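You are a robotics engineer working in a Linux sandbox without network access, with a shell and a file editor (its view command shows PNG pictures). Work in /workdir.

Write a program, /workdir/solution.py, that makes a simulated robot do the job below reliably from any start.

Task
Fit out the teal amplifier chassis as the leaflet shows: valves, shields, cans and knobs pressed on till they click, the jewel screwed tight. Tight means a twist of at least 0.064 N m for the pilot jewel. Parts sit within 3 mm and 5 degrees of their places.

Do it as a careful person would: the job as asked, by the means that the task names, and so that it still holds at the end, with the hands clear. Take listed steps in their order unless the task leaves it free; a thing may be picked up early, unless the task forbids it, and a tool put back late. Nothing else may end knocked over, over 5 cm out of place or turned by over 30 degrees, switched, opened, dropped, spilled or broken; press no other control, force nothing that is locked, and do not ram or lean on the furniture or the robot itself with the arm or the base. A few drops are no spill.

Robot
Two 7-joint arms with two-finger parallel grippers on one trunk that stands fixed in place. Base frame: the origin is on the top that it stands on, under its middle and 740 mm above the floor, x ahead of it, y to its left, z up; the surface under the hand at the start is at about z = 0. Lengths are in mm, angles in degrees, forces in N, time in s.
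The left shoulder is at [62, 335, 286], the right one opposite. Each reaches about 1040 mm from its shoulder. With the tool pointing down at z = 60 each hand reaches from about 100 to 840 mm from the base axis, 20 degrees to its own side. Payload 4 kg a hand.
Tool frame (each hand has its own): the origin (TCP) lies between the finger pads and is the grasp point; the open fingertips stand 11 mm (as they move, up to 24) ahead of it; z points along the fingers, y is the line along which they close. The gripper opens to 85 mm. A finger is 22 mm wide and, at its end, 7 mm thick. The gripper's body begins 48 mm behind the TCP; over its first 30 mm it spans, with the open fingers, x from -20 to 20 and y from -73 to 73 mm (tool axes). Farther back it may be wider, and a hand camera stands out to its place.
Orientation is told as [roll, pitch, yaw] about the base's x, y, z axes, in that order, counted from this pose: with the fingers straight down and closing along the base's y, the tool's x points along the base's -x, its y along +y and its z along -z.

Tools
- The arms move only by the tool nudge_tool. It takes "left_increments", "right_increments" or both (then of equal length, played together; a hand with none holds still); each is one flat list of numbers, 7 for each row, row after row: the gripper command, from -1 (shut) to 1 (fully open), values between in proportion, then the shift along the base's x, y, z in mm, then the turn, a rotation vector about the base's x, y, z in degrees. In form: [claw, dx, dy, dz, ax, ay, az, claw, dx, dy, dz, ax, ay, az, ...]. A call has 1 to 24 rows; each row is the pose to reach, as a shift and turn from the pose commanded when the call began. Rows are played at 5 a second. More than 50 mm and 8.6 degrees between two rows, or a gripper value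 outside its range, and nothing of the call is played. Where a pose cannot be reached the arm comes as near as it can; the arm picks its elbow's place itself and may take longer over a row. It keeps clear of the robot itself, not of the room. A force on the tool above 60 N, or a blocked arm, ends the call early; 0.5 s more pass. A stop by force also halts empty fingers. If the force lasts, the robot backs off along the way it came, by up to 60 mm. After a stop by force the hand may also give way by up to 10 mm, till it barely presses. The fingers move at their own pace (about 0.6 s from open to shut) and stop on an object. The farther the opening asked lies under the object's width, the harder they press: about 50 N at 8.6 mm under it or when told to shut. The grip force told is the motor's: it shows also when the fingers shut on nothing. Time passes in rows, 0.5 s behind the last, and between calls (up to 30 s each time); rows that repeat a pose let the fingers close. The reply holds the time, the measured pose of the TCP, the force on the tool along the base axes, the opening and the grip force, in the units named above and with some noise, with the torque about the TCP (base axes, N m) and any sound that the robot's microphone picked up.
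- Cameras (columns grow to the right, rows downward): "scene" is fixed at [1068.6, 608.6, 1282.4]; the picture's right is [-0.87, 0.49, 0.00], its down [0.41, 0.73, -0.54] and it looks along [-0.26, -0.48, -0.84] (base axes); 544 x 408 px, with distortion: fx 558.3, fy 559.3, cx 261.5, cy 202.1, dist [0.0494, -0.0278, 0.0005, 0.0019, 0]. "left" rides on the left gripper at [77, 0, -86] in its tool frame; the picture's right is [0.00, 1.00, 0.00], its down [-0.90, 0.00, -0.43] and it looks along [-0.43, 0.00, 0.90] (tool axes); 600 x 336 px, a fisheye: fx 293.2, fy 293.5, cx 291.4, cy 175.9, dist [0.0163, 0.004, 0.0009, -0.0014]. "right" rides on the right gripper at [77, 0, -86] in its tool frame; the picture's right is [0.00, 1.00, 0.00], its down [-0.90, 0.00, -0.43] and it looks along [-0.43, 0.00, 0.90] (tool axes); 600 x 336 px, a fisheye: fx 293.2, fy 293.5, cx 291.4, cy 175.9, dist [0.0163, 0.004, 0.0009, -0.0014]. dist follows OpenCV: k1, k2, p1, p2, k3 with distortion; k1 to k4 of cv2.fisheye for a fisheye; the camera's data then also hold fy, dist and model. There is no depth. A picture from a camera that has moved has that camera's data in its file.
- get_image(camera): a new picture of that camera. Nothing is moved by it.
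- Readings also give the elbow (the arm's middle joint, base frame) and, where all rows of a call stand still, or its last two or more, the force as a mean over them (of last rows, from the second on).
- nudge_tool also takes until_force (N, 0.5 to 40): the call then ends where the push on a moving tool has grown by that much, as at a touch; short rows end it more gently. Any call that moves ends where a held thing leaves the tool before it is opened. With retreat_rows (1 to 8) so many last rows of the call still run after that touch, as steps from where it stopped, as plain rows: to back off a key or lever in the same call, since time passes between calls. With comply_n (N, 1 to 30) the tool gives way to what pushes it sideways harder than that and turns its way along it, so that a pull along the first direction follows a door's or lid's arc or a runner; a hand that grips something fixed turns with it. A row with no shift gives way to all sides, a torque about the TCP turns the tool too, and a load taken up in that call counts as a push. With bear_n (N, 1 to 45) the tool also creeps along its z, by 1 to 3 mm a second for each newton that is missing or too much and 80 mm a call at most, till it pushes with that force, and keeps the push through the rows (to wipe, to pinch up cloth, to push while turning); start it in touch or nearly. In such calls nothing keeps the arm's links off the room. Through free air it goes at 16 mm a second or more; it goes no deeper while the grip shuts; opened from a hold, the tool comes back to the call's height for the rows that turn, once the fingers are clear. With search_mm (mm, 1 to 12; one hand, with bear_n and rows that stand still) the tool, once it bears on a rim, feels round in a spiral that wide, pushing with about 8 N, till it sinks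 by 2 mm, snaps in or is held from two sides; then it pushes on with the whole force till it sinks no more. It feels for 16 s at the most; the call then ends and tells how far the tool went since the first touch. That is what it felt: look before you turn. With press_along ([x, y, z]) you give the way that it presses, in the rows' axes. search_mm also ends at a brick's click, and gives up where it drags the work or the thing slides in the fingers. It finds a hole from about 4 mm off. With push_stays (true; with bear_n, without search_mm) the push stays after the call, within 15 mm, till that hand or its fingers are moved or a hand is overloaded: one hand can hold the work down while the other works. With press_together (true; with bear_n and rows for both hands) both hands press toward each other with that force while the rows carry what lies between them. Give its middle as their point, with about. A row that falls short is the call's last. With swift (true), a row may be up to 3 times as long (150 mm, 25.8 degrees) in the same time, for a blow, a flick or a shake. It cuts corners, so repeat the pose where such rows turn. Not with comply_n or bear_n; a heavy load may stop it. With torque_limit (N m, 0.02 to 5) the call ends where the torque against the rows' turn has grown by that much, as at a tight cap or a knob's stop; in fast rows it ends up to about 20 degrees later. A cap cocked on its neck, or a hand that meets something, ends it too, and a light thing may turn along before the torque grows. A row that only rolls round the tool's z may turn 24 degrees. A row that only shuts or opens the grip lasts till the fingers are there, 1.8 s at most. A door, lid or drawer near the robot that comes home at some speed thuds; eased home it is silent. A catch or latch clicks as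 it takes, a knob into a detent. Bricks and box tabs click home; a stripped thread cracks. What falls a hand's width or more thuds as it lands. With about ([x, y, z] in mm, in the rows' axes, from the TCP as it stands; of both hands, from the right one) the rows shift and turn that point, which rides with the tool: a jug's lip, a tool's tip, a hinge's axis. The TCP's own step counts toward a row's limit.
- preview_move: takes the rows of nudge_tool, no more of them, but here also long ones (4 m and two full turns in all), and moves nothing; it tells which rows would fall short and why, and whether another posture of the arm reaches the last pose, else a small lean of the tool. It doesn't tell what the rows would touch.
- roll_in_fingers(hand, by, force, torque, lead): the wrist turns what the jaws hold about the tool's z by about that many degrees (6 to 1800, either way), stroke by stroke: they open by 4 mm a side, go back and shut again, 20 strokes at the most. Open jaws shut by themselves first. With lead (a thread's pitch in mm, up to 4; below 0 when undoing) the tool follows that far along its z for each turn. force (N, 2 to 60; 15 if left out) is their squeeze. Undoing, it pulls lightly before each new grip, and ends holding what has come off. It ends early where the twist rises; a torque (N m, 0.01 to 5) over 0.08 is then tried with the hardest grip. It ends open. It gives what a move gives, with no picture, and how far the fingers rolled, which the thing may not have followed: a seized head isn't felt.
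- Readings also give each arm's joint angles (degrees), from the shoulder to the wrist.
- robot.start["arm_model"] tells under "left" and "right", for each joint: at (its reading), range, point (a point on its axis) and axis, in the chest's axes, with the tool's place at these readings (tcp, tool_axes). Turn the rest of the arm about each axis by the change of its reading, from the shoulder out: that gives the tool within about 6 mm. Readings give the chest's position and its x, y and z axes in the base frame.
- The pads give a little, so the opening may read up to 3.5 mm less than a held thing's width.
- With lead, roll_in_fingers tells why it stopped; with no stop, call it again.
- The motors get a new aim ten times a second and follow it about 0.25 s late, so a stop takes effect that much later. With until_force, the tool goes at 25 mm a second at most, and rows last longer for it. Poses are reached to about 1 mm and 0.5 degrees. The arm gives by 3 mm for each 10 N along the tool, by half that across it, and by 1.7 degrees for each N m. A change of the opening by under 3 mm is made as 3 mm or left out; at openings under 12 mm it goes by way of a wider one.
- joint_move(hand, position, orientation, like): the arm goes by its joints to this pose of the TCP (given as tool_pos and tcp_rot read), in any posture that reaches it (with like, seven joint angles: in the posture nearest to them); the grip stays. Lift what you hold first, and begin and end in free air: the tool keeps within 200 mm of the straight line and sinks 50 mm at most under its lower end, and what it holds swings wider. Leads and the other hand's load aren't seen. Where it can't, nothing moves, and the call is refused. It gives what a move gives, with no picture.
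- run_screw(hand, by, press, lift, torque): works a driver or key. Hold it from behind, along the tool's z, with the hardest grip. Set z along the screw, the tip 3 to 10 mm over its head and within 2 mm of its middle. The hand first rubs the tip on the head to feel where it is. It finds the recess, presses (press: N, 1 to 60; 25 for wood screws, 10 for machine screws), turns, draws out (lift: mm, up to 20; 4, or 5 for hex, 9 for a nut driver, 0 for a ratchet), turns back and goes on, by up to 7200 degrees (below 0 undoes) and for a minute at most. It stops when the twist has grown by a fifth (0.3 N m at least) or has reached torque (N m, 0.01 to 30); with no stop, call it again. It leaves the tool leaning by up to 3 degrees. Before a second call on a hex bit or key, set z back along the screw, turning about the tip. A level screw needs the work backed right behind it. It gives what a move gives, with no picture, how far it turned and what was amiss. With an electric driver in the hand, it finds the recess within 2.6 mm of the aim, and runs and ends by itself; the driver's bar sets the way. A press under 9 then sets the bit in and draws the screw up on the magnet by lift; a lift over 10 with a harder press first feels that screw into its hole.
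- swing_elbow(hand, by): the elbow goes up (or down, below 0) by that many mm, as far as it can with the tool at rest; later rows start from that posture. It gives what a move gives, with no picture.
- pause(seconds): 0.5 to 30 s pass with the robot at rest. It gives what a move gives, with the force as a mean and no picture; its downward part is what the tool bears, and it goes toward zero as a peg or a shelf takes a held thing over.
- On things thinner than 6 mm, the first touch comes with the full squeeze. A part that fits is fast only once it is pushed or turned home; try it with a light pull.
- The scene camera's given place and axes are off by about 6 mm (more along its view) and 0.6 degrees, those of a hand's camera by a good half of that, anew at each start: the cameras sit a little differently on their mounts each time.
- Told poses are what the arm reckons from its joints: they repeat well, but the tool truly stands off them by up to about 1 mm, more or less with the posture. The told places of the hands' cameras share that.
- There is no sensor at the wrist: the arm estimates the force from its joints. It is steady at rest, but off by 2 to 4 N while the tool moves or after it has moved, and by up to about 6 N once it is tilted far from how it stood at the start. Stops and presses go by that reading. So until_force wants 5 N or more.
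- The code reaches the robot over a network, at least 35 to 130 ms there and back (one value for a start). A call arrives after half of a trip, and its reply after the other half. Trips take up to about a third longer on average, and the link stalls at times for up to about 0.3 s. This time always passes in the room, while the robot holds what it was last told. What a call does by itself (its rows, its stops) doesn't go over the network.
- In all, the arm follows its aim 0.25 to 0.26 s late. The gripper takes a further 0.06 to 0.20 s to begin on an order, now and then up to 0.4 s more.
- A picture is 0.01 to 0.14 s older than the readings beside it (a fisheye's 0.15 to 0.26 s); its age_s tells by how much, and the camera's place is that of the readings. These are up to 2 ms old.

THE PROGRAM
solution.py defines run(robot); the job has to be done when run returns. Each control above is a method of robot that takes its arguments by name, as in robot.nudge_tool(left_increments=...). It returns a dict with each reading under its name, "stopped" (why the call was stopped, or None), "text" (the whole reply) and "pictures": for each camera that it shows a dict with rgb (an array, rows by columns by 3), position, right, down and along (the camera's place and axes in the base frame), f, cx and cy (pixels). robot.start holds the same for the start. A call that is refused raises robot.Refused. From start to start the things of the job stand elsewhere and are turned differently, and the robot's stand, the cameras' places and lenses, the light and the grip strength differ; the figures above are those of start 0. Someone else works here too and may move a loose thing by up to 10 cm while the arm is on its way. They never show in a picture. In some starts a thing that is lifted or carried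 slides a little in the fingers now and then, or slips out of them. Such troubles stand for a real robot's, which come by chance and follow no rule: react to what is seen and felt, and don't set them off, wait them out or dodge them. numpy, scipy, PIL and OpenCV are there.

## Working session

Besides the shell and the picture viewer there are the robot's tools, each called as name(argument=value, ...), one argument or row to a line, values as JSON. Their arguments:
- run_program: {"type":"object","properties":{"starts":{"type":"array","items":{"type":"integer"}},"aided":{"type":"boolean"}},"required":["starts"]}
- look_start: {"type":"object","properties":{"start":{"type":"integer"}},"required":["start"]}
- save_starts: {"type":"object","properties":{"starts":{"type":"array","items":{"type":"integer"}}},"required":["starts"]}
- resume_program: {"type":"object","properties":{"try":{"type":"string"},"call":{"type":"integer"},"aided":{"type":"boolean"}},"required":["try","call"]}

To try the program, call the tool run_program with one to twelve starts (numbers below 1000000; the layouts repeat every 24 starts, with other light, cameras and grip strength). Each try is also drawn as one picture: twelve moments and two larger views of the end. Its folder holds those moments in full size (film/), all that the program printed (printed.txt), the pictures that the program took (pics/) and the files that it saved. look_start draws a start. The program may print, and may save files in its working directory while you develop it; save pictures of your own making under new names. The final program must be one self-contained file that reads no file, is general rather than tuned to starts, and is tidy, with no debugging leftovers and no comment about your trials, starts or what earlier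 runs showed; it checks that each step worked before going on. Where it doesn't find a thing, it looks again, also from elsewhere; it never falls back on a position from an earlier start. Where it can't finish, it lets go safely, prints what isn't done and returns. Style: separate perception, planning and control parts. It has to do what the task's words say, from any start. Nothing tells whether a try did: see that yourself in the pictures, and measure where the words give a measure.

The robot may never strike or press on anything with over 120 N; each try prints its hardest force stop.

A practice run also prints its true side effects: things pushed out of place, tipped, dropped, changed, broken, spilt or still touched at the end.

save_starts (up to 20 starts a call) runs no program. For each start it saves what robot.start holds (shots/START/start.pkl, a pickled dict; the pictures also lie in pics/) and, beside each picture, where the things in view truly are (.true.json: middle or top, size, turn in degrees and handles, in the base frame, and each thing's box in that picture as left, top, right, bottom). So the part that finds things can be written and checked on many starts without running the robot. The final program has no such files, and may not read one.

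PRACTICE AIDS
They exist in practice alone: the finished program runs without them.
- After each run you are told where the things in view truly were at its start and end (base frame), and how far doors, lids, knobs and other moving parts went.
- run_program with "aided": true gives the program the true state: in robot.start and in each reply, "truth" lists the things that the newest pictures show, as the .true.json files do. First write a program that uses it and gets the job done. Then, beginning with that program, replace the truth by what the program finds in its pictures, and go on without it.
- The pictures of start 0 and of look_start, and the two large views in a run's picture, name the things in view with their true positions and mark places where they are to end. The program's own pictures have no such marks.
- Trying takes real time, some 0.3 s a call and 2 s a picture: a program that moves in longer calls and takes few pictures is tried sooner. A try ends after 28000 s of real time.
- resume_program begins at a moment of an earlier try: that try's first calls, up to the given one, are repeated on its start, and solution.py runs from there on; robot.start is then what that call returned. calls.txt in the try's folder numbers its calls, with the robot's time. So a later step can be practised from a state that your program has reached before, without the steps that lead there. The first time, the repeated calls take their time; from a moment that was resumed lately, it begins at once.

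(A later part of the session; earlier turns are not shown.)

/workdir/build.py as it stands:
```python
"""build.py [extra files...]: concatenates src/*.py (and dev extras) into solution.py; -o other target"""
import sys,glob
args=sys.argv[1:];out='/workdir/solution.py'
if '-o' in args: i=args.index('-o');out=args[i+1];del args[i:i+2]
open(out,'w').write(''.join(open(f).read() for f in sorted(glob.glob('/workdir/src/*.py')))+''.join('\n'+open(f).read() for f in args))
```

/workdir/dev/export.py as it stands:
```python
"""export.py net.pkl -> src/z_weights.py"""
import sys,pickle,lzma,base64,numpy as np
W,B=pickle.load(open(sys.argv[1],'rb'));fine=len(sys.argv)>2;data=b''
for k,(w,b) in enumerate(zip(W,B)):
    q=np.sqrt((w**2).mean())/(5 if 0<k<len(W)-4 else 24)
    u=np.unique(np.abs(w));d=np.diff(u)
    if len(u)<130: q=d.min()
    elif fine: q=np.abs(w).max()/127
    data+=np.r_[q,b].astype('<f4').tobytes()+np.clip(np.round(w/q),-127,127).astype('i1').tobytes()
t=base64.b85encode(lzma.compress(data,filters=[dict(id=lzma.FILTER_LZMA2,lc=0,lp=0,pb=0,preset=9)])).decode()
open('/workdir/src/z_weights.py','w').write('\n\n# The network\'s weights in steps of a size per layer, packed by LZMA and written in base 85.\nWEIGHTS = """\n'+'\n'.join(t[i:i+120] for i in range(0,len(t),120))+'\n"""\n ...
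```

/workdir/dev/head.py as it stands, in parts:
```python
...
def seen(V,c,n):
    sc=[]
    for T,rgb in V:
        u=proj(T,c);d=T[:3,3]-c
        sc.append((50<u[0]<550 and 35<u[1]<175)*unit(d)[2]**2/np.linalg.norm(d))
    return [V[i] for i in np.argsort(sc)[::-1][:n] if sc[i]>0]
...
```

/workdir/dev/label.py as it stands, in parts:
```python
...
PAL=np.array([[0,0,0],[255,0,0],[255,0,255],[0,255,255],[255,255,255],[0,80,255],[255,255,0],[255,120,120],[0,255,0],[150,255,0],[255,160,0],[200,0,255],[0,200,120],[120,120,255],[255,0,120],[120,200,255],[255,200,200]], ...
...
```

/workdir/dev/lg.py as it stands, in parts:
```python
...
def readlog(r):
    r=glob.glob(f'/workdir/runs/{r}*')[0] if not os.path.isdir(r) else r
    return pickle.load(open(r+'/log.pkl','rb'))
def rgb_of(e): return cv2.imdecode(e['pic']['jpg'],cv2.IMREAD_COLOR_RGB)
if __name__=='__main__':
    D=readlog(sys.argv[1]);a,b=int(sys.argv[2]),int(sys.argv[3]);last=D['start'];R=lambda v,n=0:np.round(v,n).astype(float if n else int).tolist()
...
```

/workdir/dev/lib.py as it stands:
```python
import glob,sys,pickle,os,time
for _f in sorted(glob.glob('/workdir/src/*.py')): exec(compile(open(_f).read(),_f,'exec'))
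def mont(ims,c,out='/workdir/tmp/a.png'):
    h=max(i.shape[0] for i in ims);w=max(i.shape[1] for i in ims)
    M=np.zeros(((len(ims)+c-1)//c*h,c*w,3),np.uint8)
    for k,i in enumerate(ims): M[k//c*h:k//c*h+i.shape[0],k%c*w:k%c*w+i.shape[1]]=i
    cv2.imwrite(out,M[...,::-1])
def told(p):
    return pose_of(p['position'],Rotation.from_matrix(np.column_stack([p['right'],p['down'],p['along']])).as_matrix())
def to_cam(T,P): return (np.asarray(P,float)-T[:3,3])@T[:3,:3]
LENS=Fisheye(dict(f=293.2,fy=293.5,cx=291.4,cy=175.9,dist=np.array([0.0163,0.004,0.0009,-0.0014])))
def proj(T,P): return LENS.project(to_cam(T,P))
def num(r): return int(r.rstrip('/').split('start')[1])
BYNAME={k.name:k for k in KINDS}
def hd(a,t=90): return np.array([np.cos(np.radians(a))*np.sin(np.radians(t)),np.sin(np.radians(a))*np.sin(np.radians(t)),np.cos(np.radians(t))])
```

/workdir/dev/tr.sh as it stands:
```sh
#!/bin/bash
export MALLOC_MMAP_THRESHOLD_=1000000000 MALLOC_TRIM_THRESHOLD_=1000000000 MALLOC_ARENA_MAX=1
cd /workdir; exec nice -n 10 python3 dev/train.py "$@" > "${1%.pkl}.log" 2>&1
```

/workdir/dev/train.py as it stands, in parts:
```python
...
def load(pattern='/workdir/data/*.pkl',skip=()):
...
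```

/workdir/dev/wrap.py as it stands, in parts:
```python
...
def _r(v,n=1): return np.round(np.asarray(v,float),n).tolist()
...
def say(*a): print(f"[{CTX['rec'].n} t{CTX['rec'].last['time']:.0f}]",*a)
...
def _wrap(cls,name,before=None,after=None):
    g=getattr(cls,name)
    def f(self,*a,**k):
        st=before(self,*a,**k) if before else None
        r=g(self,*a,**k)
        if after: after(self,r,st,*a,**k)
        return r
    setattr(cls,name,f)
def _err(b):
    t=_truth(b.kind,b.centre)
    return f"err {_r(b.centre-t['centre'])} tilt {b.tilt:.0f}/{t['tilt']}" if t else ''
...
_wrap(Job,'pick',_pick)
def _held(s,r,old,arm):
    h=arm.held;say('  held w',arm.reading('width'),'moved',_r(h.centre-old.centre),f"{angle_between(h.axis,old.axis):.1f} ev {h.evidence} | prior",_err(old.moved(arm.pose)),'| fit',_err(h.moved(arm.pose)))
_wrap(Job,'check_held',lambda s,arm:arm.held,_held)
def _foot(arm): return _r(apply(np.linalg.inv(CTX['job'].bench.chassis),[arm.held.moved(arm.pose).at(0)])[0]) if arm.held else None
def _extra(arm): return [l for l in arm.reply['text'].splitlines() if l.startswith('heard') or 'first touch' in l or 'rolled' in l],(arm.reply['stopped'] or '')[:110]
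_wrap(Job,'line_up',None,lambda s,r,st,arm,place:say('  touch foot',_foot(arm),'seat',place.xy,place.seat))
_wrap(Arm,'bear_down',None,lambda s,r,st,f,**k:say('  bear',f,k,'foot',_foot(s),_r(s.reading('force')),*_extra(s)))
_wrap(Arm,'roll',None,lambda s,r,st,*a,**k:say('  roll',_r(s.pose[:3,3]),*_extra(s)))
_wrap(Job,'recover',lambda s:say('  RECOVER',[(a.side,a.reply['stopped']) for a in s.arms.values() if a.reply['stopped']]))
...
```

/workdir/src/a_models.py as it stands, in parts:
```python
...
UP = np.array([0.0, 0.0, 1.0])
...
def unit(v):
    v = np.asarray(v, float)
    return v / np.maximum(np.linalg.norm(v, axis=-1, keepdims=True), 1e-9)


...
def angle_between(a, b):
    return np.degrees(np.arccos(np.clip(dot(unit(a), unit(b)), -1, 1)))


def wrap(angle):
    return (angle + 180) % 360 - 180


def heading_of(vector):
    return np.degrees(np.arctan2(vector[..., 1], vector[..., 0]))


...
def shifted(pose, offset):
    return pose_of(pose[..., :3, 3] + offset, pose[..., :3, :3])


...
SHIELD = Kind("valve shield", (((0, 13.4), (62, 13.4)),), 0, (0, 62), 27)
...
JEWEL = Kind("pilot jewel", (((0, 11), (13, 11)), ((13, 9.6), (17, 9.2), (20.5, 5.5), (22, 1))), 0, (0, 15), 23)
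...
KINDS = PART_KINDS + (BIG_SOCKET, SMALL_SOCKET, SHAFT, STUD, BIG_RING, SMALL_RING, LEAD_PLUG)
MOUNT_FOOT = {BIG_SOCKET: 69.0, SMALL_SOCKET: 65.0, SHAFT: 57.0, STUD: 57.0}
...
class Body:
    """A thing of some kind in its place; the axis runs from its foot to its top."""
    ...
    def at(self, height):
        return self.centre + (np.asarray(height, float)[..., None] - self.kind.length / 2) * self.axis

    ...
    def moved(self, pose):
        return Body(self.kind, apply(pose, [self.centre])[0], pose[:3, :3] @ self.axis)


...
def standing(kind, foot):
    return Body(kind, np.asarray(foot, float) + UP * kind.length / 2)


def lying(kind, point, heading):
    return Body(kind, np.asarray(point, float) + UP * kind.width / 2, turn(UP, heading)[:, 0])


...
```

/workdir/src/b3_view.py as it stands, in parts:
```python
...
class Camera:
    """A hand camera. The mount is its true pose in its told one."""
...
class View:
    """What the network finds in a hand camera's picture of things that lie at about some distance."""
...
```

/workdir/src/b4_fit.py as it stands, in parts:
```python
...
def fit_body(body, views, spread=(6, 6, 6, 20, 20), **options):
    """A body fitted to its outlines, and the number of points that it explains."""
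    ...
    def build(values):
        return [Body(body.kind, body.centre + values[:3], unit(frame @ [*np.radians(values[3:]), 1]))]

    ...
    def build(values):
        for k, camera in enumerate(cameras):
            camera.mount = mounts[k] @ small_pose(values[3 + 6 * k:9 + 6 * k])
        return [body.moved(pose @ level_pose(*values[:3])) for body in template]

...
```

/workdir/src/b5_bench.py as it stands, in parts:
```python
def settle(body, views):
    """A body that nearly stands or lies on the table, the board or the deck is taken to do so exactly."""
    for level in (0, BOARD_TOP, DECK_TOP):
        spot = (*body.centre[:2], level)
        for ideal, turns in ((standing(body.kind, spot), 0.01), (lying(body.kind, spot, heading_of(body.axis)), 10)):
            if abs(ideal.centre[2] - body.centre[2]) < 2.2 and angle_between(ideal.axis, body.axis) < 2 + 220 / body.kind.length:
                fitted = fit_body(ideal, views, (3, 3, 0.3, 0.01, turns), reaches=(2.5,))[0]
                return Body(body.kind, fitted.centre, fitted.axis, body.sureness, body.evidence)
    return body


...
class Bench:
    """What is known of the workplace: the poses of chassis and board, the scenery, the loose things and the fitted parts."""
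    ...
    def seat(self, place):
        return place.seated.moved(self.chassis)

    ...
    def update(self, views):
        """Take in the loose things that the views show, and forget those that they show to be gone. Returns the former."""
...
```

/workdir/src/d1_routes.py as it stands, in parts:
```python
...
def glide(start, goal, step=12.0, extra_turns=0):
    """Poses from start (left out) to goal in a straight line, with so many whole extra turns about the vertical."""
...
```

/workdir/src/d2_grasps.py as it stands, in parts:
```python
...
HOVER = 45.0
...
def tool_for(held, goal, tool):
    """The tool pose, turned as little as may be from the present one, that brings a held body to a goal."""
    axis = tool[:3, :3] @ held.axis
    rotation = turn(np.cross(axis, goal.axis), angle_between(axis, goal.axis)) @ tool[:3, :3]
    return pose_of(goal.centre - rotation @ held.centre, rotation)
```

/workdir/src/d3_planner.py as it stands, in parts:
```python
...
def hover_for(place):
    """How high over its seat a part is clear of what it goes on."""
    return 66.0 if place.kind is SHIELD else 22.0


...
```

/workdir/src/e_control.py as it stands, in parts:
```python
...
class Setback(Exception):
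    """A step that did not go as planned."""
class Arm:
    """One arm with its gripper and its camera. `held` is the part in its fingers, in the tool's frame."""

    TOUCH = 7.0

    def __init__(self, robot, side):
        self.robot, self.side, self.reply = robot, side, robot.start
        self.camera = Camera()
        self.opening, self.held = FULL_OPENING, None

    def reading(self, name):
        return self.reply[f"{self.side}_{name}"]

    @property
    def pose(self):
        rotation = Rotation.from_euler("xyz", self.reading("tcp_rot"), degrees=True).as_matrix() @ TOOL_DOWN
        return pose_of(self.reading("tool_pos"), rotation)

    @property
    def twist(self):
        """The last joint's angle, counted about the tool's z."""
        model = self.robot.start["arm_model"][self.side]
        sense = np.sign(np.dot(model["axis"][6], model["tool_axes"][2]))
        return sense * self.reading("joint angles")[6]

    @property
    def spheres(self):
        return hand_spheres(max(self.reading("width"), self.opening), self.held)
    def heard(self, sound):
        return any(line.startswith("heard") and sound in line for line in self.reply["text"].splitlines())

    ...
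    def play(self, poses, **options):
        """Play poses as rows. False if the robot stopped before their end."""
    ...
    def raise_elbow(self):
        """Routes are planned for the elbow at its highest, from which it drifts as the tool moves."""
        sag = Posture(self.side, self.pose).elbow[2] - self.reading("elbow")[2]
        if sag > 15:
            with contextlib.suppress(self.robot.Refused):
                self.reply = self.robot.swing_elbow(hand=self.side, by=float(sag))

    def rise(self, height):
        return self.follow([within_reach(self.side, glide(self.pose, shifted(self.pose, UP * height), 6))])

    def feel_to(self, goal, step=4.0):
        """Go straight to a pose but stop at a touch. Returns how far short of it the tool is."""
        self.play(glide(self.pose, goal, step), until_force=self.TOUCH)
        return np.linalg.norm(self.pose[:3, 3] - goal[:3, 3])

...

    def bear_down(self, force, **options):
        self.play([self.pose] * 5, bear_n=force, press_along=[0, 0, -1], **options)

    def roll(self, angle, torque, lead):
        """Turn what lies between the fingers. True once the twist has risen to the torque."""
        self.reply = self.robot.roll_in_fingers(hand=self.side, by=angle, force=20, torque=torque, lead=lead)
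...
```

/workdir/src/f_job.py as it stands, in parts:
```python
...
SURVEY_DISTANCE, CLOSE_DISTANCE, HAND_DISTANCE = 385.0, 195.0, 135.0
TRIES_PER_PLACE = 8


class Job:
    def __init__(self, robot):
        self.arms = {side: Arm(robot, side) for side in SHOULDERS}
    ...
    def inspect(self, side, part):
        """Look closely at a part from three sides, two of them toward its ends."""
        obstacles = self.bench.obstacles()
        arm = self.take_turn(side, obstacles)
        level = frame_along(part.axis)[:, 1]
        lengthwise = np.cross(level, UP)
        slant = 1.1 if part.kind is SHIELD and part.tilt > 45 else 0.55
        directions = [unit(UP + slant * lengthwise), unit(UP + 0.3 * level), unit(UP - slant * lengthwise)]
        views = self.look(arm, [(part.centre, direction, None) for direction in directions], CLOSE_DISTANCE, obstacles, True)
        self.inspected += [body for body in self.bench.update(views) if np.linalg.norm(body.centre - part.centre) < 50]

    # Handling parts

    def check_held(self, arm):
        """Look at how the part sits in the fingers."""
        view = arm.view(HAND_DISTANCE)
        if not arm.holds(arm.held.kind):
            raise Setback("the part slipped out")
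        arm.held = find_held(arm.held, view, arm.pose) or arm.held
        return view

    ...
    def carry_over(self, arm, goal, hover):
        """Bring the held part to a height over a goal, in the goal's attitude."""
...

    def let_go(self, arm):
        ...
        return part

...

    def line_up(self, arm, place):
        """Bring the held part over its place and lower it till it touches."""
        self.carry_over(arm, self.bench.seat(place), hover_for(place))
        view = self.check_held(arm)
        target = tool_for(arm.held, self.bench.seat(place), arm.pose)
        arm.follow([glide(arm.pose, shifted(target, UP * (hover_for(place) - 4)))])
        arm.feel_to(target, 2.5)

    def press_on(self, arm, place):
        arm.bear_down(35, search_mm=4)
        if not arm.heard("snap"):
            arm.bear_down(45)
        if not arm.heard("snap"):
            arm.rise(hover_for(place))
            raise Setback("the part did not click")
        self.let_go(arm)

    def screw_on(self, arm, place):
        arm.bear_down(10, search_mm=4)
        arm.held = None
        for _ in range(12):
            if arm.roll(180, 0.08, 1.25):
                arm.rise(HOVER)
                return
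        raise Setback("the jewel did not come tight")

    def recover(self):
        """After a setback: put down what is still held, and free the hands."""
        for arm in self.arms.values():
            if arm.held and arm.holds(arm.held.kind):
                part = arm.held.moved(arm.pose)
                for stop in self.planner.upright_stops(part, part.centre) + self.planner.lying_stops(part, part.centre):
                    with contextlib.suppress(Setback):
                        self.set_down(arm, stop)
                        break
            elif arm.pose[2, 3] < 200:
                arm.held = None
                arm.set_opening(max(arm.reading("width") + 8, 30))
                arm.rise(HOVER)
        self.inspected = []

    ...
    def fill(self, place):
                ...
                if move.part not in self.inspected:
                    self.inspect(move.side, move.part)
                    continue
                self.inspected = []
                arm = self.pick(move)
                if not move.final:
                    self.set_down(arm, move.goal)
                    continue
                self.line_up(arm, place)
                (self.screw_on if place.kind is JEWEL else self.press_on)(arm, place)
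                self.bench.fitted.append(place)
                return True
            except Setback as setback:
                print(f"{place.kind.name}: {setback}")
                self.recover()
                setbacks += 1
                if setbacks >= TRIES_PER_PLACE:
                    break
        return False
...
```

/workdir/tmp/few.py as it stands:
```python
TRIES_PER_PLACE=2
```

run_program(
  starts=[0],
  aided=true,
)

```text
start 0: the program ran to its end; ended at 978 s after 437 calls; force stops 0; side effects: none; picture: runs/015_start0/film.png
truly, at the start (base frame, mm): valve amplifier chassis middle [580.0, 24.0, 62.0], turned 13.0 degrees; small valve middle [463.0, 369.0, 10.0], turned 87.0 degrees; small valve middle [671.0, 194.0, 22.0], turned 172.0 degrees; small valve middle [679.0, 272.0, 22.0], turned 97.0 degrees; valve shield middle [618.0, 274.0, 25.0], turned 146.0 degrees; valve shield middle [624.0, 328.0, 25.0], turned -59.0 degrees; valve shield middle [450.0, -268.0, 25.0], turned 153.0 degrees; power valve middle [510.0, -462.0, 18.0], turned 136.0 degrees; power valve middle [539.0, 382.0, 18.0], turned 92.0 degrees; rectifier valve middle [614.0, -441.0, 16.0], turned -83.0 degrees; capacitor can middle [567.0, -335.0, 28.0], turned -75.0 degrees; capacitor can middle [689.0, -451.0, 16.0], turned -179.0 degrees; control knob middle [749.0, -433.0, 16.0], turned -127.0 degrees; control knob middle [727.0, -292.0, 22.0], turned -12.0 degrees; control knob middle [497.0, 266.0, 22.0], turned 31.0 degrees; control knob middle [691.0, 371.0, 12.0], turned -179.0 degrees
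truly, at the end (base frame, mm): valve amplifier chassis middle [580.0, 24.0, 62.0], turned 13.0 degrees; small valve middle [614.0, -131.0, 40.0], turned 78.0 degrees; small valve middle [640.0, 39.0, 86.0], turned -8.0 degrees; small valve middle [686.0, -132.0, 22.0], turned -32.0 degrees; valve shield middle [618.0, 274.0, 25.0], turned 146.0 degrees; valve shield middle [624.0, 328.0, 25.0], turned -59.0 degrees; valve shield middle [450.0, -268.0, 25.0], turned 153.0 degrees; power valve middle [577.0, 91.0, 105.0], turned -97.0 degrees; power valve middle [644.0, 105.0, 105.0], turned 48.0 degrees; rectifier valve middle [510.0, 75.0, 98.0], turned 93.0 degrees; capacitor can middle [567.0, -335.0, 28.0], turned -75.0 degrees; capacitor can middle [689.0, -451.0, 16.0], turned -179.0 degrees; control knob middle [749.0, -433.0, 16.0], turned -125.0 degrees; control knob middle [727.0, -292.0, 22.0], turned -12.0 degrees; control knob middle [497.0, 266.0, 22.0], turned 31.0 degrees; control knob middle [691.0, 371.0, 12.0], turned -179.0 degrees
9 t706]   held w 20.4 moved [-0.8, 0.0, -0.0] 0.3 ev 36 | prior err [0.2, 4.7, -0.4] tilt 90/91 | fit err [0.1, 3.9, -0.3] tilt 90/91
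[311 t710]   held w 20.4 moved [-0.3, 0.0, 0.0] 0.2 ev 42 | prior err [2.0, 1.1, -0.0] tilt 90/91 | fit err [1.7, 1.1, -0.0] tilt 90/91
[323 t737] PICK right small valve [615.0, 184.0, 22.0] err [-1.2, -1.2, 0.1] tilt 90/91 sure 3.6 lean 30 grip 60 merit 8.9 -> SEAT
[330 t749]   held w 20.0 moved [0.6, 0.0, 0.5] 0.2 ev 44 | prior err [-1.0, 0.3, -0.3] tilt 90/91 | fit err [-0.3, 0.3, -0.5] tilt 90/91
[334 t758]   held w 20.0 moved [0.0, 0.0, 0.0] 0.0 ev 44 | prior err [-0.2, -0.4, 0.3] tilt 0/1 | fit err [-0.2, -0.4, 0.3] tilt 0/1
[336 t761]   touch foot [63.1, 2.5, 64.0] seat (62, 2) 58
[337 t770]   bear 35 {'search_mm': 4} foot [63.2, 3.5, 58.6] [-0.9, -2.9, 1.5] ['the right tool went since the first touch: [0.2, -1.3, -6.7]', 'heard: snap'] stopped in row 5 (right hand): it sank and bears again, or is held from two sides; the commanded pose is now t
[348 t795] PICK left small valve [679.0, 275.0, 22.0] err [-0.2, 3.0, -0.2] tilt 90/90 sure 3.5 lean 15 grip 90 merit 3.5 -> ('LIE', [678.0, 201.0, 22.0])
[355 t806]   held w 19.6 moved [-0.1, 0.0, -0.0] 0.0 ev 33 | prior err [0.5, 0.8, 0.1] tilt 90/90 | fit err [0.5, 0.8, 0.1] tilt 90/90
[357 t808]   held w 19.6 moved [0.4, 0.0, 0.1] 0.2 ev 51 | prior err [0.5, 1.4, 0.1] tilt 90/90 | fit err [0.9, 1.5, 0.1] tilt 90/90
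[369 t834] PICK right small valve [676.0, 203.0, 22.0] err [-1.5, -0.9, 0.1] tilt 90/90 sure 3.6 lean 45 grip 45 merit 8.8 -> SEAT
[376 t845]   held w 20.0 moved [0.5, 0.0, 0.5] 0.0 ev 38 | prior err [-1.6, -0.2, 0.2] tilt 90/90 | fit err [-0.9, -0.2, 0.1] tilt 90/90
[381 t855]   held w 20.0 moved [0.0, 0.0, 0.0] 0.0 ev 38 | prior err [0.2, 0.2, 1.1] tilt 0/0 | fit err [0.2, 0.2, 1.1] tilt 0/0
[383 t859]   touch foot [124.5, 2.1, 65.0] seat (124, 2) 58
[384 t876]   bear 35 {'search_mm': 4} foot [121.3, -4.1, 62.4] [2.3, -1.7, 10.2] ['the right tool went since the first touch: [-2.8, -7.4, -2.6]'] 
[385 t878]   bear 45 {} foot [121.8, -3.9, 61.0] [-11.5, -11.1, 39.3] [] 
small valve: the part did not click
[386 t879]   RECOVER []
[389 t883]   held w 20.0 moved [-0.9, -0.0, -0.8] 0.1 ev 16 | prior err [0.4, -0.1, 0.2] tilt 0/16 | fit err [0.4, 0.0, 1.5] tilt 0/16
Not fitted: small valve, small valve, valve shield, valve shield, valve shield, capacitor can, capacitor can, pilot jewel, control knob, control knob, control knob, control knob
cpu 98 calls 437 pics 140
```

```bash
cd /workdir && cut -c1-230 runs/015_start0/printed.txt | head -52
```

```text
[90 t203] chassis [579.5, 23.2] 13.4 7 ['cap', 'cap', 'con', 'con', 'con', 'con', 'pil', 'pow', 'pow', 'rec', 'sma', 'sma', 'sma', 'tes', 'tes', 'tes', 'tes', 'tes', 'tes', 'tes', 'tes', 'val', 'val', 'val']
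[99 t236] PICK right rectifier valve [613.0, -442.0, 17.0] err [-0.5, -0.7, 0.6] tilt 95/93 sure 3.5 lean 16 grip 90 merit 5.3 -> ('LIE', [560.0, -175.0, 28.0])
[108 t256]   held w 32.0 moved [-1.0, 0.0, 0.1] 0.4 ev 64 | prior err [-0.9, -0.1, 0.6] tilt 95/93 | fit err [0.1, 0.0, 0.4] tilt 95/93
[111 t264]   held w 32.0 moved [-0.8, 0.0, -0.0] 0.3 ev 66 | prior err [0.2, -0.2, 0.5] tilt 90/88 | fit err [-0.6, -0.2, 0.5] tilt 90/88
[124 t291] PICK left rectifier valve [562.0, -165.0, 28.0] err [1.6, 1.6, -0.1] tilt 90/91 sure 3.3 lean 60 grip 30 merit 10.7 -> SEAT
[132 t305]   held w 32.0 moved [0.2, 0.0, 0.3] 0.1 ev 36 | prior err [2.6, 1.9, -0.5] tilt 90/91 | fit err [2.9, 2.0, -0.5] tilt 90/91
[135 t312]   held w 32.0 moved [0.0, 0.0, 0.0] 0.0 ev 36 | prior err [-0.1, 0.6, -1.8] tilt 0/2 | fit err [-0.1, 0.6, -1.8] tilt 0/2
[137 t315]   touch foot [-55.9, 67.4, 64.0] seat (-56, 66) 58
[138 t319]   bear 35 {'search_mm': 4} foot [-56.2, 67.4, 55.8] [-0.1, 0.5, -0.1] ['the left tool went since the first touch: [1.1, 0.4, -8.1]', 'heard: snap'] stopped in row 5 (left hand): it sank and bears again, or is held from 
[149 t341] PICK right power valve [509.0, -463.0, 18.0] err [-0.8, -0.8, 0.4] tilt 90/93 sure 3.7 lean 45 grip 45 merit 10.6 -> SEAT
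[158 t361]   held w 35.6 moved [0.0, 0.0, 0.0] 0.1 ev 63 | prior err [-0.6, -0.5, 0.3] tilt 90/93 | fit err [-0.6, -0.6, 0.3] tilt 90/93
[161 t368]   held w 35.6 moved [0.0, 0.0, 0.0] 0.0 ev 63 | prior err [-0.2, 0.4, -0.8] tilt 0/3 | fit err [-0.2, 0.4, -0.8] tilt 0/3
[163 t371]   touch foot [12.6, 66.5, 67.5] seat (12, 66) 58
[164 t376]   bear 35 {'search_mm': 4} foot [12.7, 68.4, 56.7] [0.6, -0.7, 0.4] ['the right tool went since the first touch: [0.6, -0.3, -11.2]', 'heard: snap'] stopped in row 5 (right hand): it sank and bears again, or is held fro
[175 t403] PICK left power valve [539.0, 383.0, 18.0] err [-0.4, 0.6, 0.4] tilt 90/91 sure 3.1 lean 30 grip 60 merit 10.4 -> SEAT
[183 t421]   held w 35.2 moved [1.3, -0.0, -0.3] 0.0 ev 53 | prior err [-0.6, 0.7, 0.2] tilt 90/91 | fit err [0.6, 0.8, -0.2] tilt 90/91
[186 t430]   held w 35.2 moved [-0.3, 0.0, 0.3] 0.8 ev 50 | prior err [0.1, 1.0, 0.7] tilt 0/1 | fit err [0.1, 0.9, 0.3] tilt 1/1
[188 t433]   touch foot [81.0, 66.1, 64.4] seat (80, 66) 58
[189 t451]   bear 35 {'search_mm': 4} foot [80.8, 65.9, 62.8] [-1.0, -1.6, 11.5] ['the left tool went since the first touch: [-1.6, 0.6, -1.7]'] 
[190 t452]   bear 45 {} foot [81.2, 65.0, 58.3] [-9.2, 5.9, 42.6] ['heard: snap'] 
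[204 t480] PICK left small valve [462.0, 368.0, 9.0] err [-0.7, -0.6, -0.7] tilt 81/90 sure 3.3 lean 21 grip 60 merit 7.2 -> SEAT
[212 t497]   held w 20.0 moved [0.0, 0.0, 0.0] 0.0 ev 0 | prior err [-0.9, -0.2, -1.1] tilt 81/90 | fit err [-0.9, -0.2, -1.1] tilt 81/90
[216 t506]   held w 20.0 moved [0.0, 0.0, 0.0] 0.0 ev 0 | prior err [1.0, 1.8, 0.3] tilt 0/10 | fit err [1.0, 1.8, 0.3] tilt 0/10
[218 t509]   touch foot [0.3, 1.4, 65.1] seat (0, 2) 58
[219 t521]   bear 35 {'search_mm': 4} foot [-8.9, -5.0, 56.9] [-2.0, 0.1, 1.4] ['the left tool went since the first touch: [-13.3, -13.3, -12.4]'] stopped in row 5 (left hand): it sank and bears again, or is held from two sides; t
[220 t523]   bear 45 {} foot [-7.3, -5.5, 55.7] [-13.8, 1.2, 40.9] [] 
small valve: the part did not click
[221 t524]   RECOVER []
[224 t529]   held w 20.0 moved [0.0, 0.0, 0.0] 0.0 ev 0 | prior err [1.5, 1.7, -3.0] tilt 0/9 | fit err [1.5, 1.7, -3.0] tilt 0/9
[302 t692] PICK left small valve [673.0, 198.0, 22.0] err [0.9, 3.5, -0.3] tilt 90/91 sure 3.5 lean 0 grip 90 merit 6.7 -> ('LIE', [618.0, 186.0, 22.0])
[309 t706]   held w 20.4 moved [-0.8, 0.0, -0.0] 0.3 ev 36 | prior err [0.2, 4.7, -0.4] tilt 90/91 | fit err [0.1, 3.9, -0.3] tilt 90/91
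[311 t710]   held w 20.4 moved [-0.3, 0.0, 0.0] 0.2 ev 42 | prior err [2.0, 1.1, -0.0] tilt 90/91 | fit err [1.7, 1.1, -0.0] tilt 90/91
[323 t737] PICK right small valve [615.0, 184.0, 22.0] err [-1.2, -1.2, 0.1] tilt 90/91 sure 3.6 lean 30 grip 60 merit 8.9 -> SEAT
[330 t749]   held w 20.0 moved [0.6, 0.0, 0.5] 0.2 ev 44 | prior err [-1.0, 0.3, -0.3] tilt 90/91 | fit err [-0.3, 0.3, -0.5] tilt 90/91
[334 t758]   held w 20.0 moved [0.0, 0.0, 0.0] 0.0 ev 44 | prior err [-0.2, -0.4, 0.3] tilt 0/1 | fit err [-0.2, -0.4, 0.3] tilt 0/1
[336 t761]   touch foot [63.1, 2.5, 64.0] seat (62, 2) 58
[337 t770]   bear 35 {'search_mm': 4} foot [63.2, 3.5, 58.6] [-0.9, -2.9, 1.5] ['the right tool went since the first touch: [0.2, -1.3, -6.7]', 'heard: snap'] stopped in row 5 (right hand): it sank and bears again, or is held from
[348 t795] PICK left small valve [679.0, 275.0, 22.0] err [-0.2, 3.0, -0.2] tilt 90/90 sure 3.5 lean 15 grip 90 merit 3.5 -> ('LIE', [678.0, 201.0, 22.0])
[355 t806]   held w 19.6 moved [-0.1, 0.0, -0.0] 0.0 ev 33 | prior err [0.5, 0.8, 0.1] tilt 90/90 | fit err [0.5, 0.8, 0.1] tilt 90/90
[357 t808]   held w 19.6 moved [0.4, 0.0, 0.1] 0.2 ev 51 | prior err [0.5, 1.4, 0.1] tilt 90/90 | fit err [0.9, 1.5, 0.1] tilt 90/90
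[369 t834] PICK right small valve [676.0, 203.0, 22.0] err [-1.5, -0.9, 0.1] tilt 90/90 sure 3.6 lean 45 grip 45 merit 8.8 -> SEAT
[376 t845]   held w 20.0 moved [0.5, 0.0, 0.5] 0.0 ev 38 | prior err [-1.6, -0.2, 0.2] tilt 90/90 | fit err [-0.9, -0.2, 0.1] tilt 90/90
[381 t855]   held w 20.0 moved [0.0, 0.0, 0.0] 0.0 ev 38 | prior err [0.2, 0.2, 1.1] tilt 0/0 | fit err [0.2, 0.2, 1.1] tilt 0/0
[383 t859]   touch foot [124.5, 2.1, 65.0] seat (124, 2) 58
[384 t876]   bear 35 {'search_mm': 4} foot [121.3, -4.1, 62.4] [2.3, -1.7, 10.2] ['the right tool went since the first touch: [-2.8, -7.4, -2.6]'] 
[385 t878]   bear 45 {} foot [121.8, -3.9, 61.0] [-11.5, -11.1, 39.3] [] 
small valve: the part did not click
[386 t879]   RECOVER []
[389 t883]   held w 20.0 moved [-0.9, -0.0, -0.8] 0.1 ev 16 | prior err [0.4, -0.1, 0.2] tilt 0/16 | fit err [0.4, 0.0, 1.5] tilt 0/16
Not fitted: small valve, small valve, valve shield, valve shield, valve shield, capacitor can, capacitor can, pilot jewel, control knob, control knob, control knob, control knob
cpu 98 calls 437 pics 140
```

View /workdir/runs/015_start0/film.png

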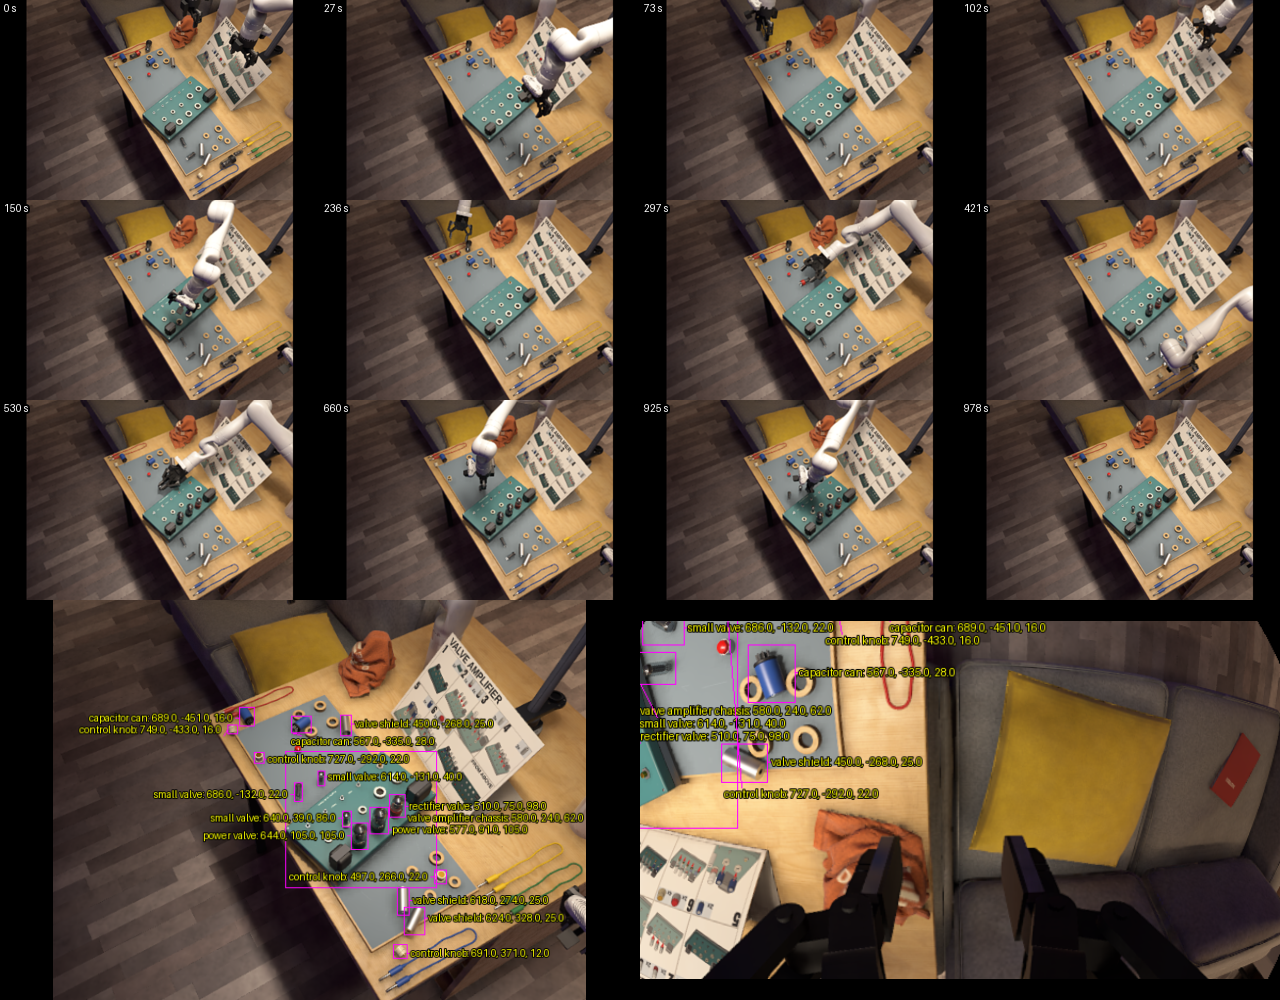

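```bash
cd /workdir && cat > dev/pv.py <<'E'
"""pv.py run n n n ...: montage of recorded pictures with the net's outlines"""
from lg import *
from label import PAL
def view_of(e,dist):
    return View(dict(e['pic'],rgb=rgb_of(e)),Camera(e['mount']),e['width'],dist)
def dist_of(e):
    s=e['stack'];return 135 if 'check_held' in s else 180 if s.endswith('pick') else 385 if 'survey' in s else 195
if __name__=='__main__':
    D=readlog(sys.argv[1]);ims=[]
    for n in sys.argv[2:]:
        raw=n.endswith('r');e=[e for e in D['log'] if 'pic' in e and e['n']<=int(n.rstrip('r'))][-1];im=rgb_of(e).copy()
        if not raw:
            v=view_of(e,dist_of(e));c=cv2.resize(v.chance,(600,336)).argmax(-1).astype('u1');ed=(c!=cv2.erode(c,np.ones((3,3))))&(c>0);im[ed]=PAL[c[ed]]
        cv2.putText(im,f"{e['n']} {e['stack']}",(3,12),0,.45,(255,255,0),1);ims.append(im)
    mont(ims,2)
E
python3 dev/pv.py 015 204r 212r 216r 381r 129r 186r; python3 - <<'E'
import sys;sys.path.insert(0,'/workdir/dev')
from lg import *
D=readlog('015');e=D['log'][215];print(e['r']['truth'][:3],len(e['r']['truth']))
E
```

```text
[{'name': 'valve amplifier chassis', 'centre': [580.0, 24.0, 62.0], 'size': [370.0, 200.0, 100.0], 'yaw': 13.0, 'tilt': 0, 'foot_top_z': [12.0, 112.0]}, {'name': 'small valve', 'centre': [578.0, 23.0, 107.0], 'size': [20.0, 20.0, 55.0], 'yaw': 109.0, 'tilt': 10, 'foot_top_z': [79.0, 136.0]}, {'name': 'small valve', 'centre': [671.0, 194.0, 22.0], 'size': [20.0, 20.0, 55.0], 'yaw': 172.0, 'tilt': 91, 'foot_top_z': [8.0, 36.0]}] 16
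```

View /workdir/tmp/a.png

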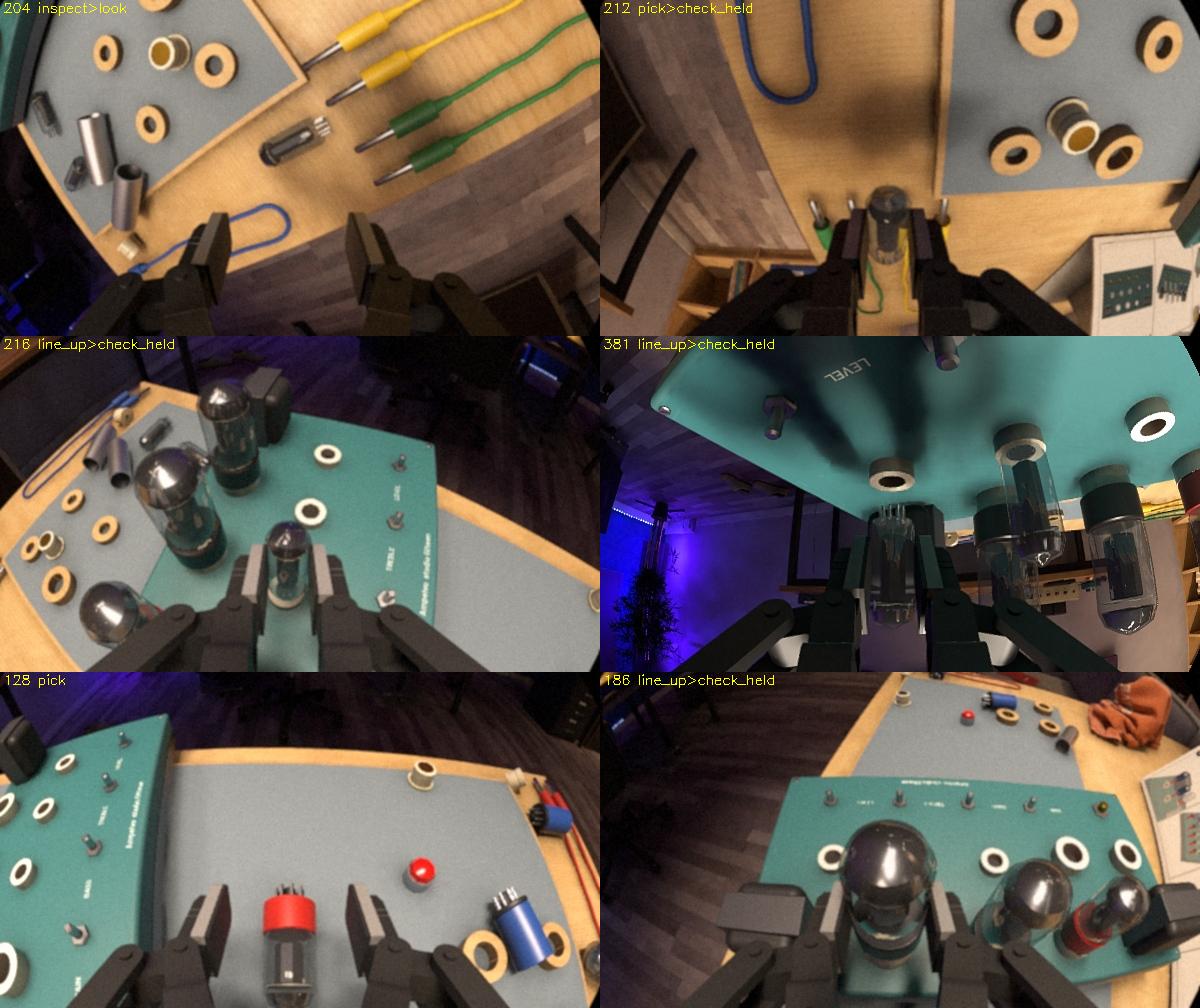

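```bash
cd /workdir
python3 dev/lg.py 015 188 192; python3 dev/lg.py 015 222 300 | awk '{print $1,$2,$3,$4}' | tr '\n' ';' | cut -c1-1500; python3 - <<'E'
p='src/e_control.py';s=open(p).read()
s=s.replace('''    def feel_to(self, goal, step=4.0):
        """Go straight to a pose but stop at a touch. Returns how far short of it the tool is."""
        self.play(glide(self.pose, goal, step), until_force=self.TOUCH)
''','''    def feel_to(self, goal, step=4.0, force=TOUCH):
        """Go straight to a pose but stop at a touch. Returns how far short of it the tool is."""
        self.play(glide(self.pose, goal, step), until_force=force)
''').replace("TOUCH = 7.0","TOUCH = 8.0\n    GIVE = 0.15")
s=s.replace('''    def bear_down(self, force, **options):
        self.play([self.pose] * 5, bear_n=force, press_along=[0, 0, -1], **options)
''','''    def press(self, depth, force):
        """Push straight down by some depth or up to a force. The arm gives twice as much along the tool as across it."""
        along = self.pose[:3, 2]
        give = self.GIVE * (force + 10) * (UP + along * along[2])
        self.feel_to(shifted(self.pose, -depth * UP - give), 1.5, force)
''')
open(p,'w').write(s)
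p='src/f_job.py';s=open(p).read()
a=s.index('    def line_up');b=s.index('    def recover')
s=s[:a]+'''    def line_up(self, arm, place):
        """Bring the held part over its place. Returns the tool pose in which it would be seated."""
        self.carry_over(arm, self.bench.seat(place), hover_for(place))
        view = self.check_held(arm)
        return tool_for(arm.held, self.bench.seat(place), arm.pose)

    def touch_down(self, arm, seated, start):
        """Lower the part from a height toward a seated pose. Returns the height over that pose at which it touches."""
        arm.play([*glide(arm.pose, shifted(arm.pose, UP * (seated[2, 3] + start - arm.pose[2, 3]))), *[shifted(seated, UP * start)] * 2])
        arm.feel_to(shifted(seated, -2 * UP), 2.0)
        return arm.pose[2, 3] - seated[2, 3]

    def find_mouth(self, arm, seated, rim):
        """Touch down at points round the aim, and yield wherever the part sinks below its mount's rim."""
        across = np.cross(seated[:3, 1], UP)
        heights, tried = {}, set()
        for x, y in FEELING_POINTS:
            point = shifted(seated, x * unit(across) + y * unit(np.cross(UP, across)))
            heights[x, y] = self.touch_down(arm, point, max([rim + 1.5, *heights.values()]) + 2.5)
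            level = max(heights.values()) if len(heights) > 1 else rim
            lowest = min(set(heights) - tried, key=heights.get)
            if arm.heard("snap") or heights[lowest] < level - 1.0:
                tried.add(lowest)
                if lowest != (x, y) and not arm.heard("snap"):
                    self.touch_down(arm, shifted(seated, lowest[0] * unit(across) + lowest[1] * unit(np.cross(UP, across))), level + 2.5)
                yield
        arm.rise(rim + 10)

    def press_on(self, arm, place, seated):
        for _ in itertools.islice(self.find_mouth(arm, seated, place.rim), 3):
            for force in (28, 40):
                if not arm.heard("snap"):
                    arm.press(6, force)
            if arm.heard("snap"):
                self.let_go(arm)
                return
        arm.rise(hover_for(place))
        raise Setback("the part did not click")

    def screw_on(self, arm, place, seated):
        for _ in self.find_mouth(arm, seated, place.rim):
            arm.held = None
            for _ in range(12):
                if arm.roll(180, 0.08, 1.25):
                    arm.rise(HOVER)
                    return
            break
        raise Setback("the jewel did not come tight")

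'''+s[b:]
s=s.replace('''                self.line_up(arm, place)
                (self.screw_on if place.kind is JEWEL else self.press_on)(arm, place)
''','''                (self.screw_on if place.kind is JEWEL else self.press_on)(arm, place, self.line_up(arm, place))
''')
s=s.replace('''TRIES_PER_PLACE = 8
''','''TRIES_PER_PLACE = 8
# Where to feel for a mount's mouth: a honeycomb, wider across the fingers than along their closing, from its middle out.
FEELING_POINTS = sorted(((1.1 * (i + j % 2 / 2), 0.95 * j) for i in range(-5, 6) for j in range(-4, 5)),
                        key=lambda point: np.hypot(point[0], 1.3 * point[1]))[:37]
''')
s=s.replace("arm.held = find_held(arm.held, view, arm.pose) or arm.held","""seen = find_held(arm.held, view, arm.pose)
        if seen and np.linalg.norm(seen.at(0) - arm.held.at(0)) > 3:
            arm.held = seen""")
open(p,'w').write(s)
p='src/a_models.py';s=open(p).read()
s=s.replace('''    @property
    def seated(self):''','''    @property
    def rim(self):
        """How high over its seat the part stands when it misses the mount's mouth."""
        return MOUNT_FOOT[self.mount] + self.mount.length - self.seat

    @property
    def seated(self):''')
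open(p,'w').write(s)
p='src/b5_bench.py';s=open(p).read()
s=s.replace('''        for ideal, turns in ((standing(body.kind, spot), 0.01), (lying(body.kind, spot, heading_of(body.axis)), 10)):
            if abs(ideal.centre[2] - body.centre[2]) < 2.2 and angle_between(ideal.axis, body.axis) < 2 + 220 / body.kind.length:
                fitted = fit_body(ideal, views, (3, 3, 0.3, 0.01, turns), reaches=(2.5,))[0]
''','''        for ideal, turns in ((standing(body.kind, spot), 0.01), (lying(body.kind, spot, heading_of(body.axis)), 10)):
            if abs(ideal.centre[2] - body.centre[2]) < 2.2 and angle_between(ideal.axis, body.axis) < 3 + 500 / body.kind.length:
                fitted = fit_body(ideal, views, (3, 3, 0.01, 0.01, turns), reaches=(2.5,))[0]
''')
open(p,'w').write(s)
p='dev/wrap.py';s=open(p).read()
a=s.index("_wrap(Job,'line_up'");b=s.index("_wrap(Arm,'roll'")
s=s[:a]+'''def _td(s,r,st,arm,seated,start):
    CTX.setdefault('td',[]).append(f"{_foot(arm)}{'S' if arm.heard('snap') else ''}".replace(' ',''))
def _flush(*a,**k):
    if CTX.get('td'): t=CTX.pop('td');say('  touches',len(t),*(t if len(t)<9 else t[:3]+['..']+t[-4:]))
_wrap(Job,'touch_down',None,_td)
_wrap(Arm,'press',_flush,lambda s,r,st,d,f:say('  press',f,'foot',_foot(s),_r(s.reading('force'),0),_extra(s)[0]))
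_wrap(Arm,'rise',_flush)
'''+s[b:]
s=s.replace("_wrap(Arm,'roll',None,","_wrap(Arm,'roll',_flush,")
s=s.replace('''_wrap(Job,'check_held',lambda s,arm:arm.held,_held)''','''_fh=find_held
def find_held(old,view,tool):
    h=_fh(old,view,tool)
    say('  held',_err(old.moved(tool)),'| seen',*(('foot moved',_r(h.at(0)-old.at(0)),f"{angle_between(h.axis,old.axis):.0f} ev {h.evidence}") if h else ()));return h''')
a=s.index("def _held(");b=s.index("_fh=find_held");s=s[:a]+s[b:]
open(p,'w').write(s)
E
cat > dev/aid.py <<'E'
# ---- dev: truth corrects the perceived parts ----
_upd=Bench.update
def _update(s,views):
    old=list(s.loose);found=_upd(s,views);T={}
    for e in LOG[-3*len(views)-8:]:
        if 'pic' in e: T.update({(t['name'],*t['centre']):t for t in e['r'].get('truth',[])[1:]})
    T={k:t for k,t in T.items() if any((t['name'],*t['centre'])==(u['name'],*u['centre']) for e in [e for e in LOG if 'pic' in e][-len(views):] for u in e['r'].get('truth',[])[1:])}
    for t in T.values():
        kind=[k for k in KINDS if k.name==t['name']][0];c=np.array(t['centre'])
        if any(np.linalg.norm(s.seat(p).centre-c)<8 for p in s.fitted): continue
        near=[b for b in s.loose if np.linalg.norm(b.centre-c)<14];same=[b for b in near+old if b.kind is kind and np.linalg.norm(b.centre-c)<25]
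        good=[b for b in near if b in found and b.kind is kind and np.linalg.norm(b.centre-c)<3 and abs(b.tilt-t['tilt'])<4]
        if good: b=good[0]
        else:
            A=[np.array([np.cos(h)*np.sin(k),np.sin(h)*np.sin(k),np.cos(k)]) for k in[np.radians(t['tilt'])] for h in (np.radians([t['yaw']+90,t['yaw']-90]) if abs(t['tilt']-90)<5 or not same else [np.radians(heading_of(same[0].axis))])]
            b=Body(kind,c,max(A,key=lambda a:a@same[0].axis) if same else A[0],1.,50);found.append(b)
            s.loose=[q for q in s.loose if q not in near]+[b]
        if kind is SHIELD:
            k0=[a for n,p,a,_ in _SCENE if n==kind.name and np.linalg.norm(p-c)<5] or [q.axis for q in old if q.kind is kind and np.linalg.norm(q.centre-c)<25]
            if k0 and k0[0]@b.axis<0: b.axis=-b.axis
    return found
Bench.update=_update
import os
_SCENE=pickle.load(open('/workdir/tmp/scenes.pkl','rb'))[int(os.getcwd().split('start')[-1])%24]
E
tail -1 nets/n4.log; sed -i 's/=2/=3/' tmp/few.py
```

```text
188 l line_up t433 [639.0, 122.0, 118.8] [1, 59, 106] rows 8 miss [1.2, 0.4, 6.4] 0.3 model [510, -80, 59, 142] J [-12, 54, -11, 92, -72, 53, 138] F [1, -2, -1] w 35.2 {'until_force': 7.0} stopped in row 8 (left hand): the force on the tool changed by as much as was asked; the commanded pose now lies on the row's line, as far along as th
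189 l press_on t451 [636.9, 122.7, 116.8] [-3, 61, 102] rows 5 miss [-2.1, 0.7, -2.0] 2.4 model [512, -79, 60, 140] J [-14, 55, -14, 94, -73, 52, 142] F [-1, -2, 12] w 35.2 {'bear_n': 35, 'press_along': [0, 0, -1], 'search_mm': 4} 
190 l press_on t452 [637.8, 123.1, 111.9] [-2, 62, 103] rows 5 miss [0.9, 0.4, -4.9] 1.3 model [506, -81, 60, 145] J [-15, 57, -14, 93, -73, 53, 143] F [-9, 6, 43] w 35.2 {'bear_n': 45, 'press_along': [0, 0, -1]} 
191 l let_go t454 [637.6, 123.4, 110.9] [-2, 62, 103] rows 2 miss [-0.2, 0.3, -1.0] 0.0 model [510, -82, 62, 145] J [-15, 57, -14, 93, -73, 52, 143] F [1, -2, 1] w 54.0  
192 l let_go t455 [635.9, 122.6, 129.9] [-2, 60, 103] rows 4 miss [-1.7, -0.8, -26.0] 2.1 model [509, -79, 63, 140] J [-14, 53, -14, 94, -72, 51, 139] F [0, -1, 1] w 54.0  
222 l travel t527;223 l travel t529;224 l PIC recover>set_down>check_held;225 l set_down t530;226 l set_down t532;227 l let_go t533;228 l let_go t535;229 l travel t544;230 l travel t545;231 l travel t547;232 r travel t551;233 r PIC inspect>look;234 r travel t554;235 r PIC inspect>look;236 r travel t557;237 r travel t560;238 r PIC inspect>look;239 r travel t566;240 r travel t568;241 r PIC inspect>look;242 r travel t571;243 r PIC inspect>look;244 r travel t574;245 r PIC inspect>look;246 r travel t580;247 r PIC inspect>look;248 r travel t583;249 r PIC inspect>look;250 r travel t586;251 r PIC inspect>look;252 r travel t592;253 r travel t594;254 r PIC inspect>look;255 r travel t597;256 r PIC inspect>look;257 r travel t600;258 r PIC inspect>look;259 r travel t606;260 r PIC inspect>look;261 r travel t609;262 r PIC inspect>look;263 r travel t612;264 r PIC inspect>look;265 r travel t618;266 r travel t620;267 r PIC inspect>look;268 r travel t622;269 r PIC inspect>look;270 r travel t626;271 r travel t627;272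 r PIC inspect>look;273 r travel t634;274 r travel t635;275 r PIC inspect>look;276 r travel t638;277 r PIC inspect>look;278 r travel t641;279 r PIC inspect>look;280 r travel t647;281 r PIC inspect>look;282 r travel t650;283 r PIC inspect>look;284 r travel t654;285 r PIC inspect>look;286 r travel t660;287 r travel t662;288 r PIC inspect>look;289 r travel t665;290 r PIC inspect>look;291 r travel t668;292 r travel t670;293 r PIC inspect>look;294 r travel t677;295 r travel t679;296 l tra
7000 2460 ce 0.4100 off 4.40 axis 0.437
```

```bash
cd /workdir && (SKIP="start5.pkl start17.pkl" nohup dev/tr.sh nets/n5.pkl 12000 nets/n4.pkl 0.005 >/dev/null 2>&1 &) ; python3 dev/export.py nets/n4.pkl fine; python3 - <<'E'
p='src/f_job.py';s=open(p).read()
s=s.replace('''        self.inspected += [body for body in self.bench.update(views) if np.linalg.norm(body.centre - part.centre) < 50]
''','''        self.inspected += [body for body in self.bench.update(views) if np.linalg.norm(body.centre - part.centre) < 50]
        if part in self.bench.loose:
            self.bench.loose.remove(part)
''')
open(p,'w').write(s)
E
python3 build.py dev/wrap.py dev/aid.py tmp/few.py
```

```text
114445
```

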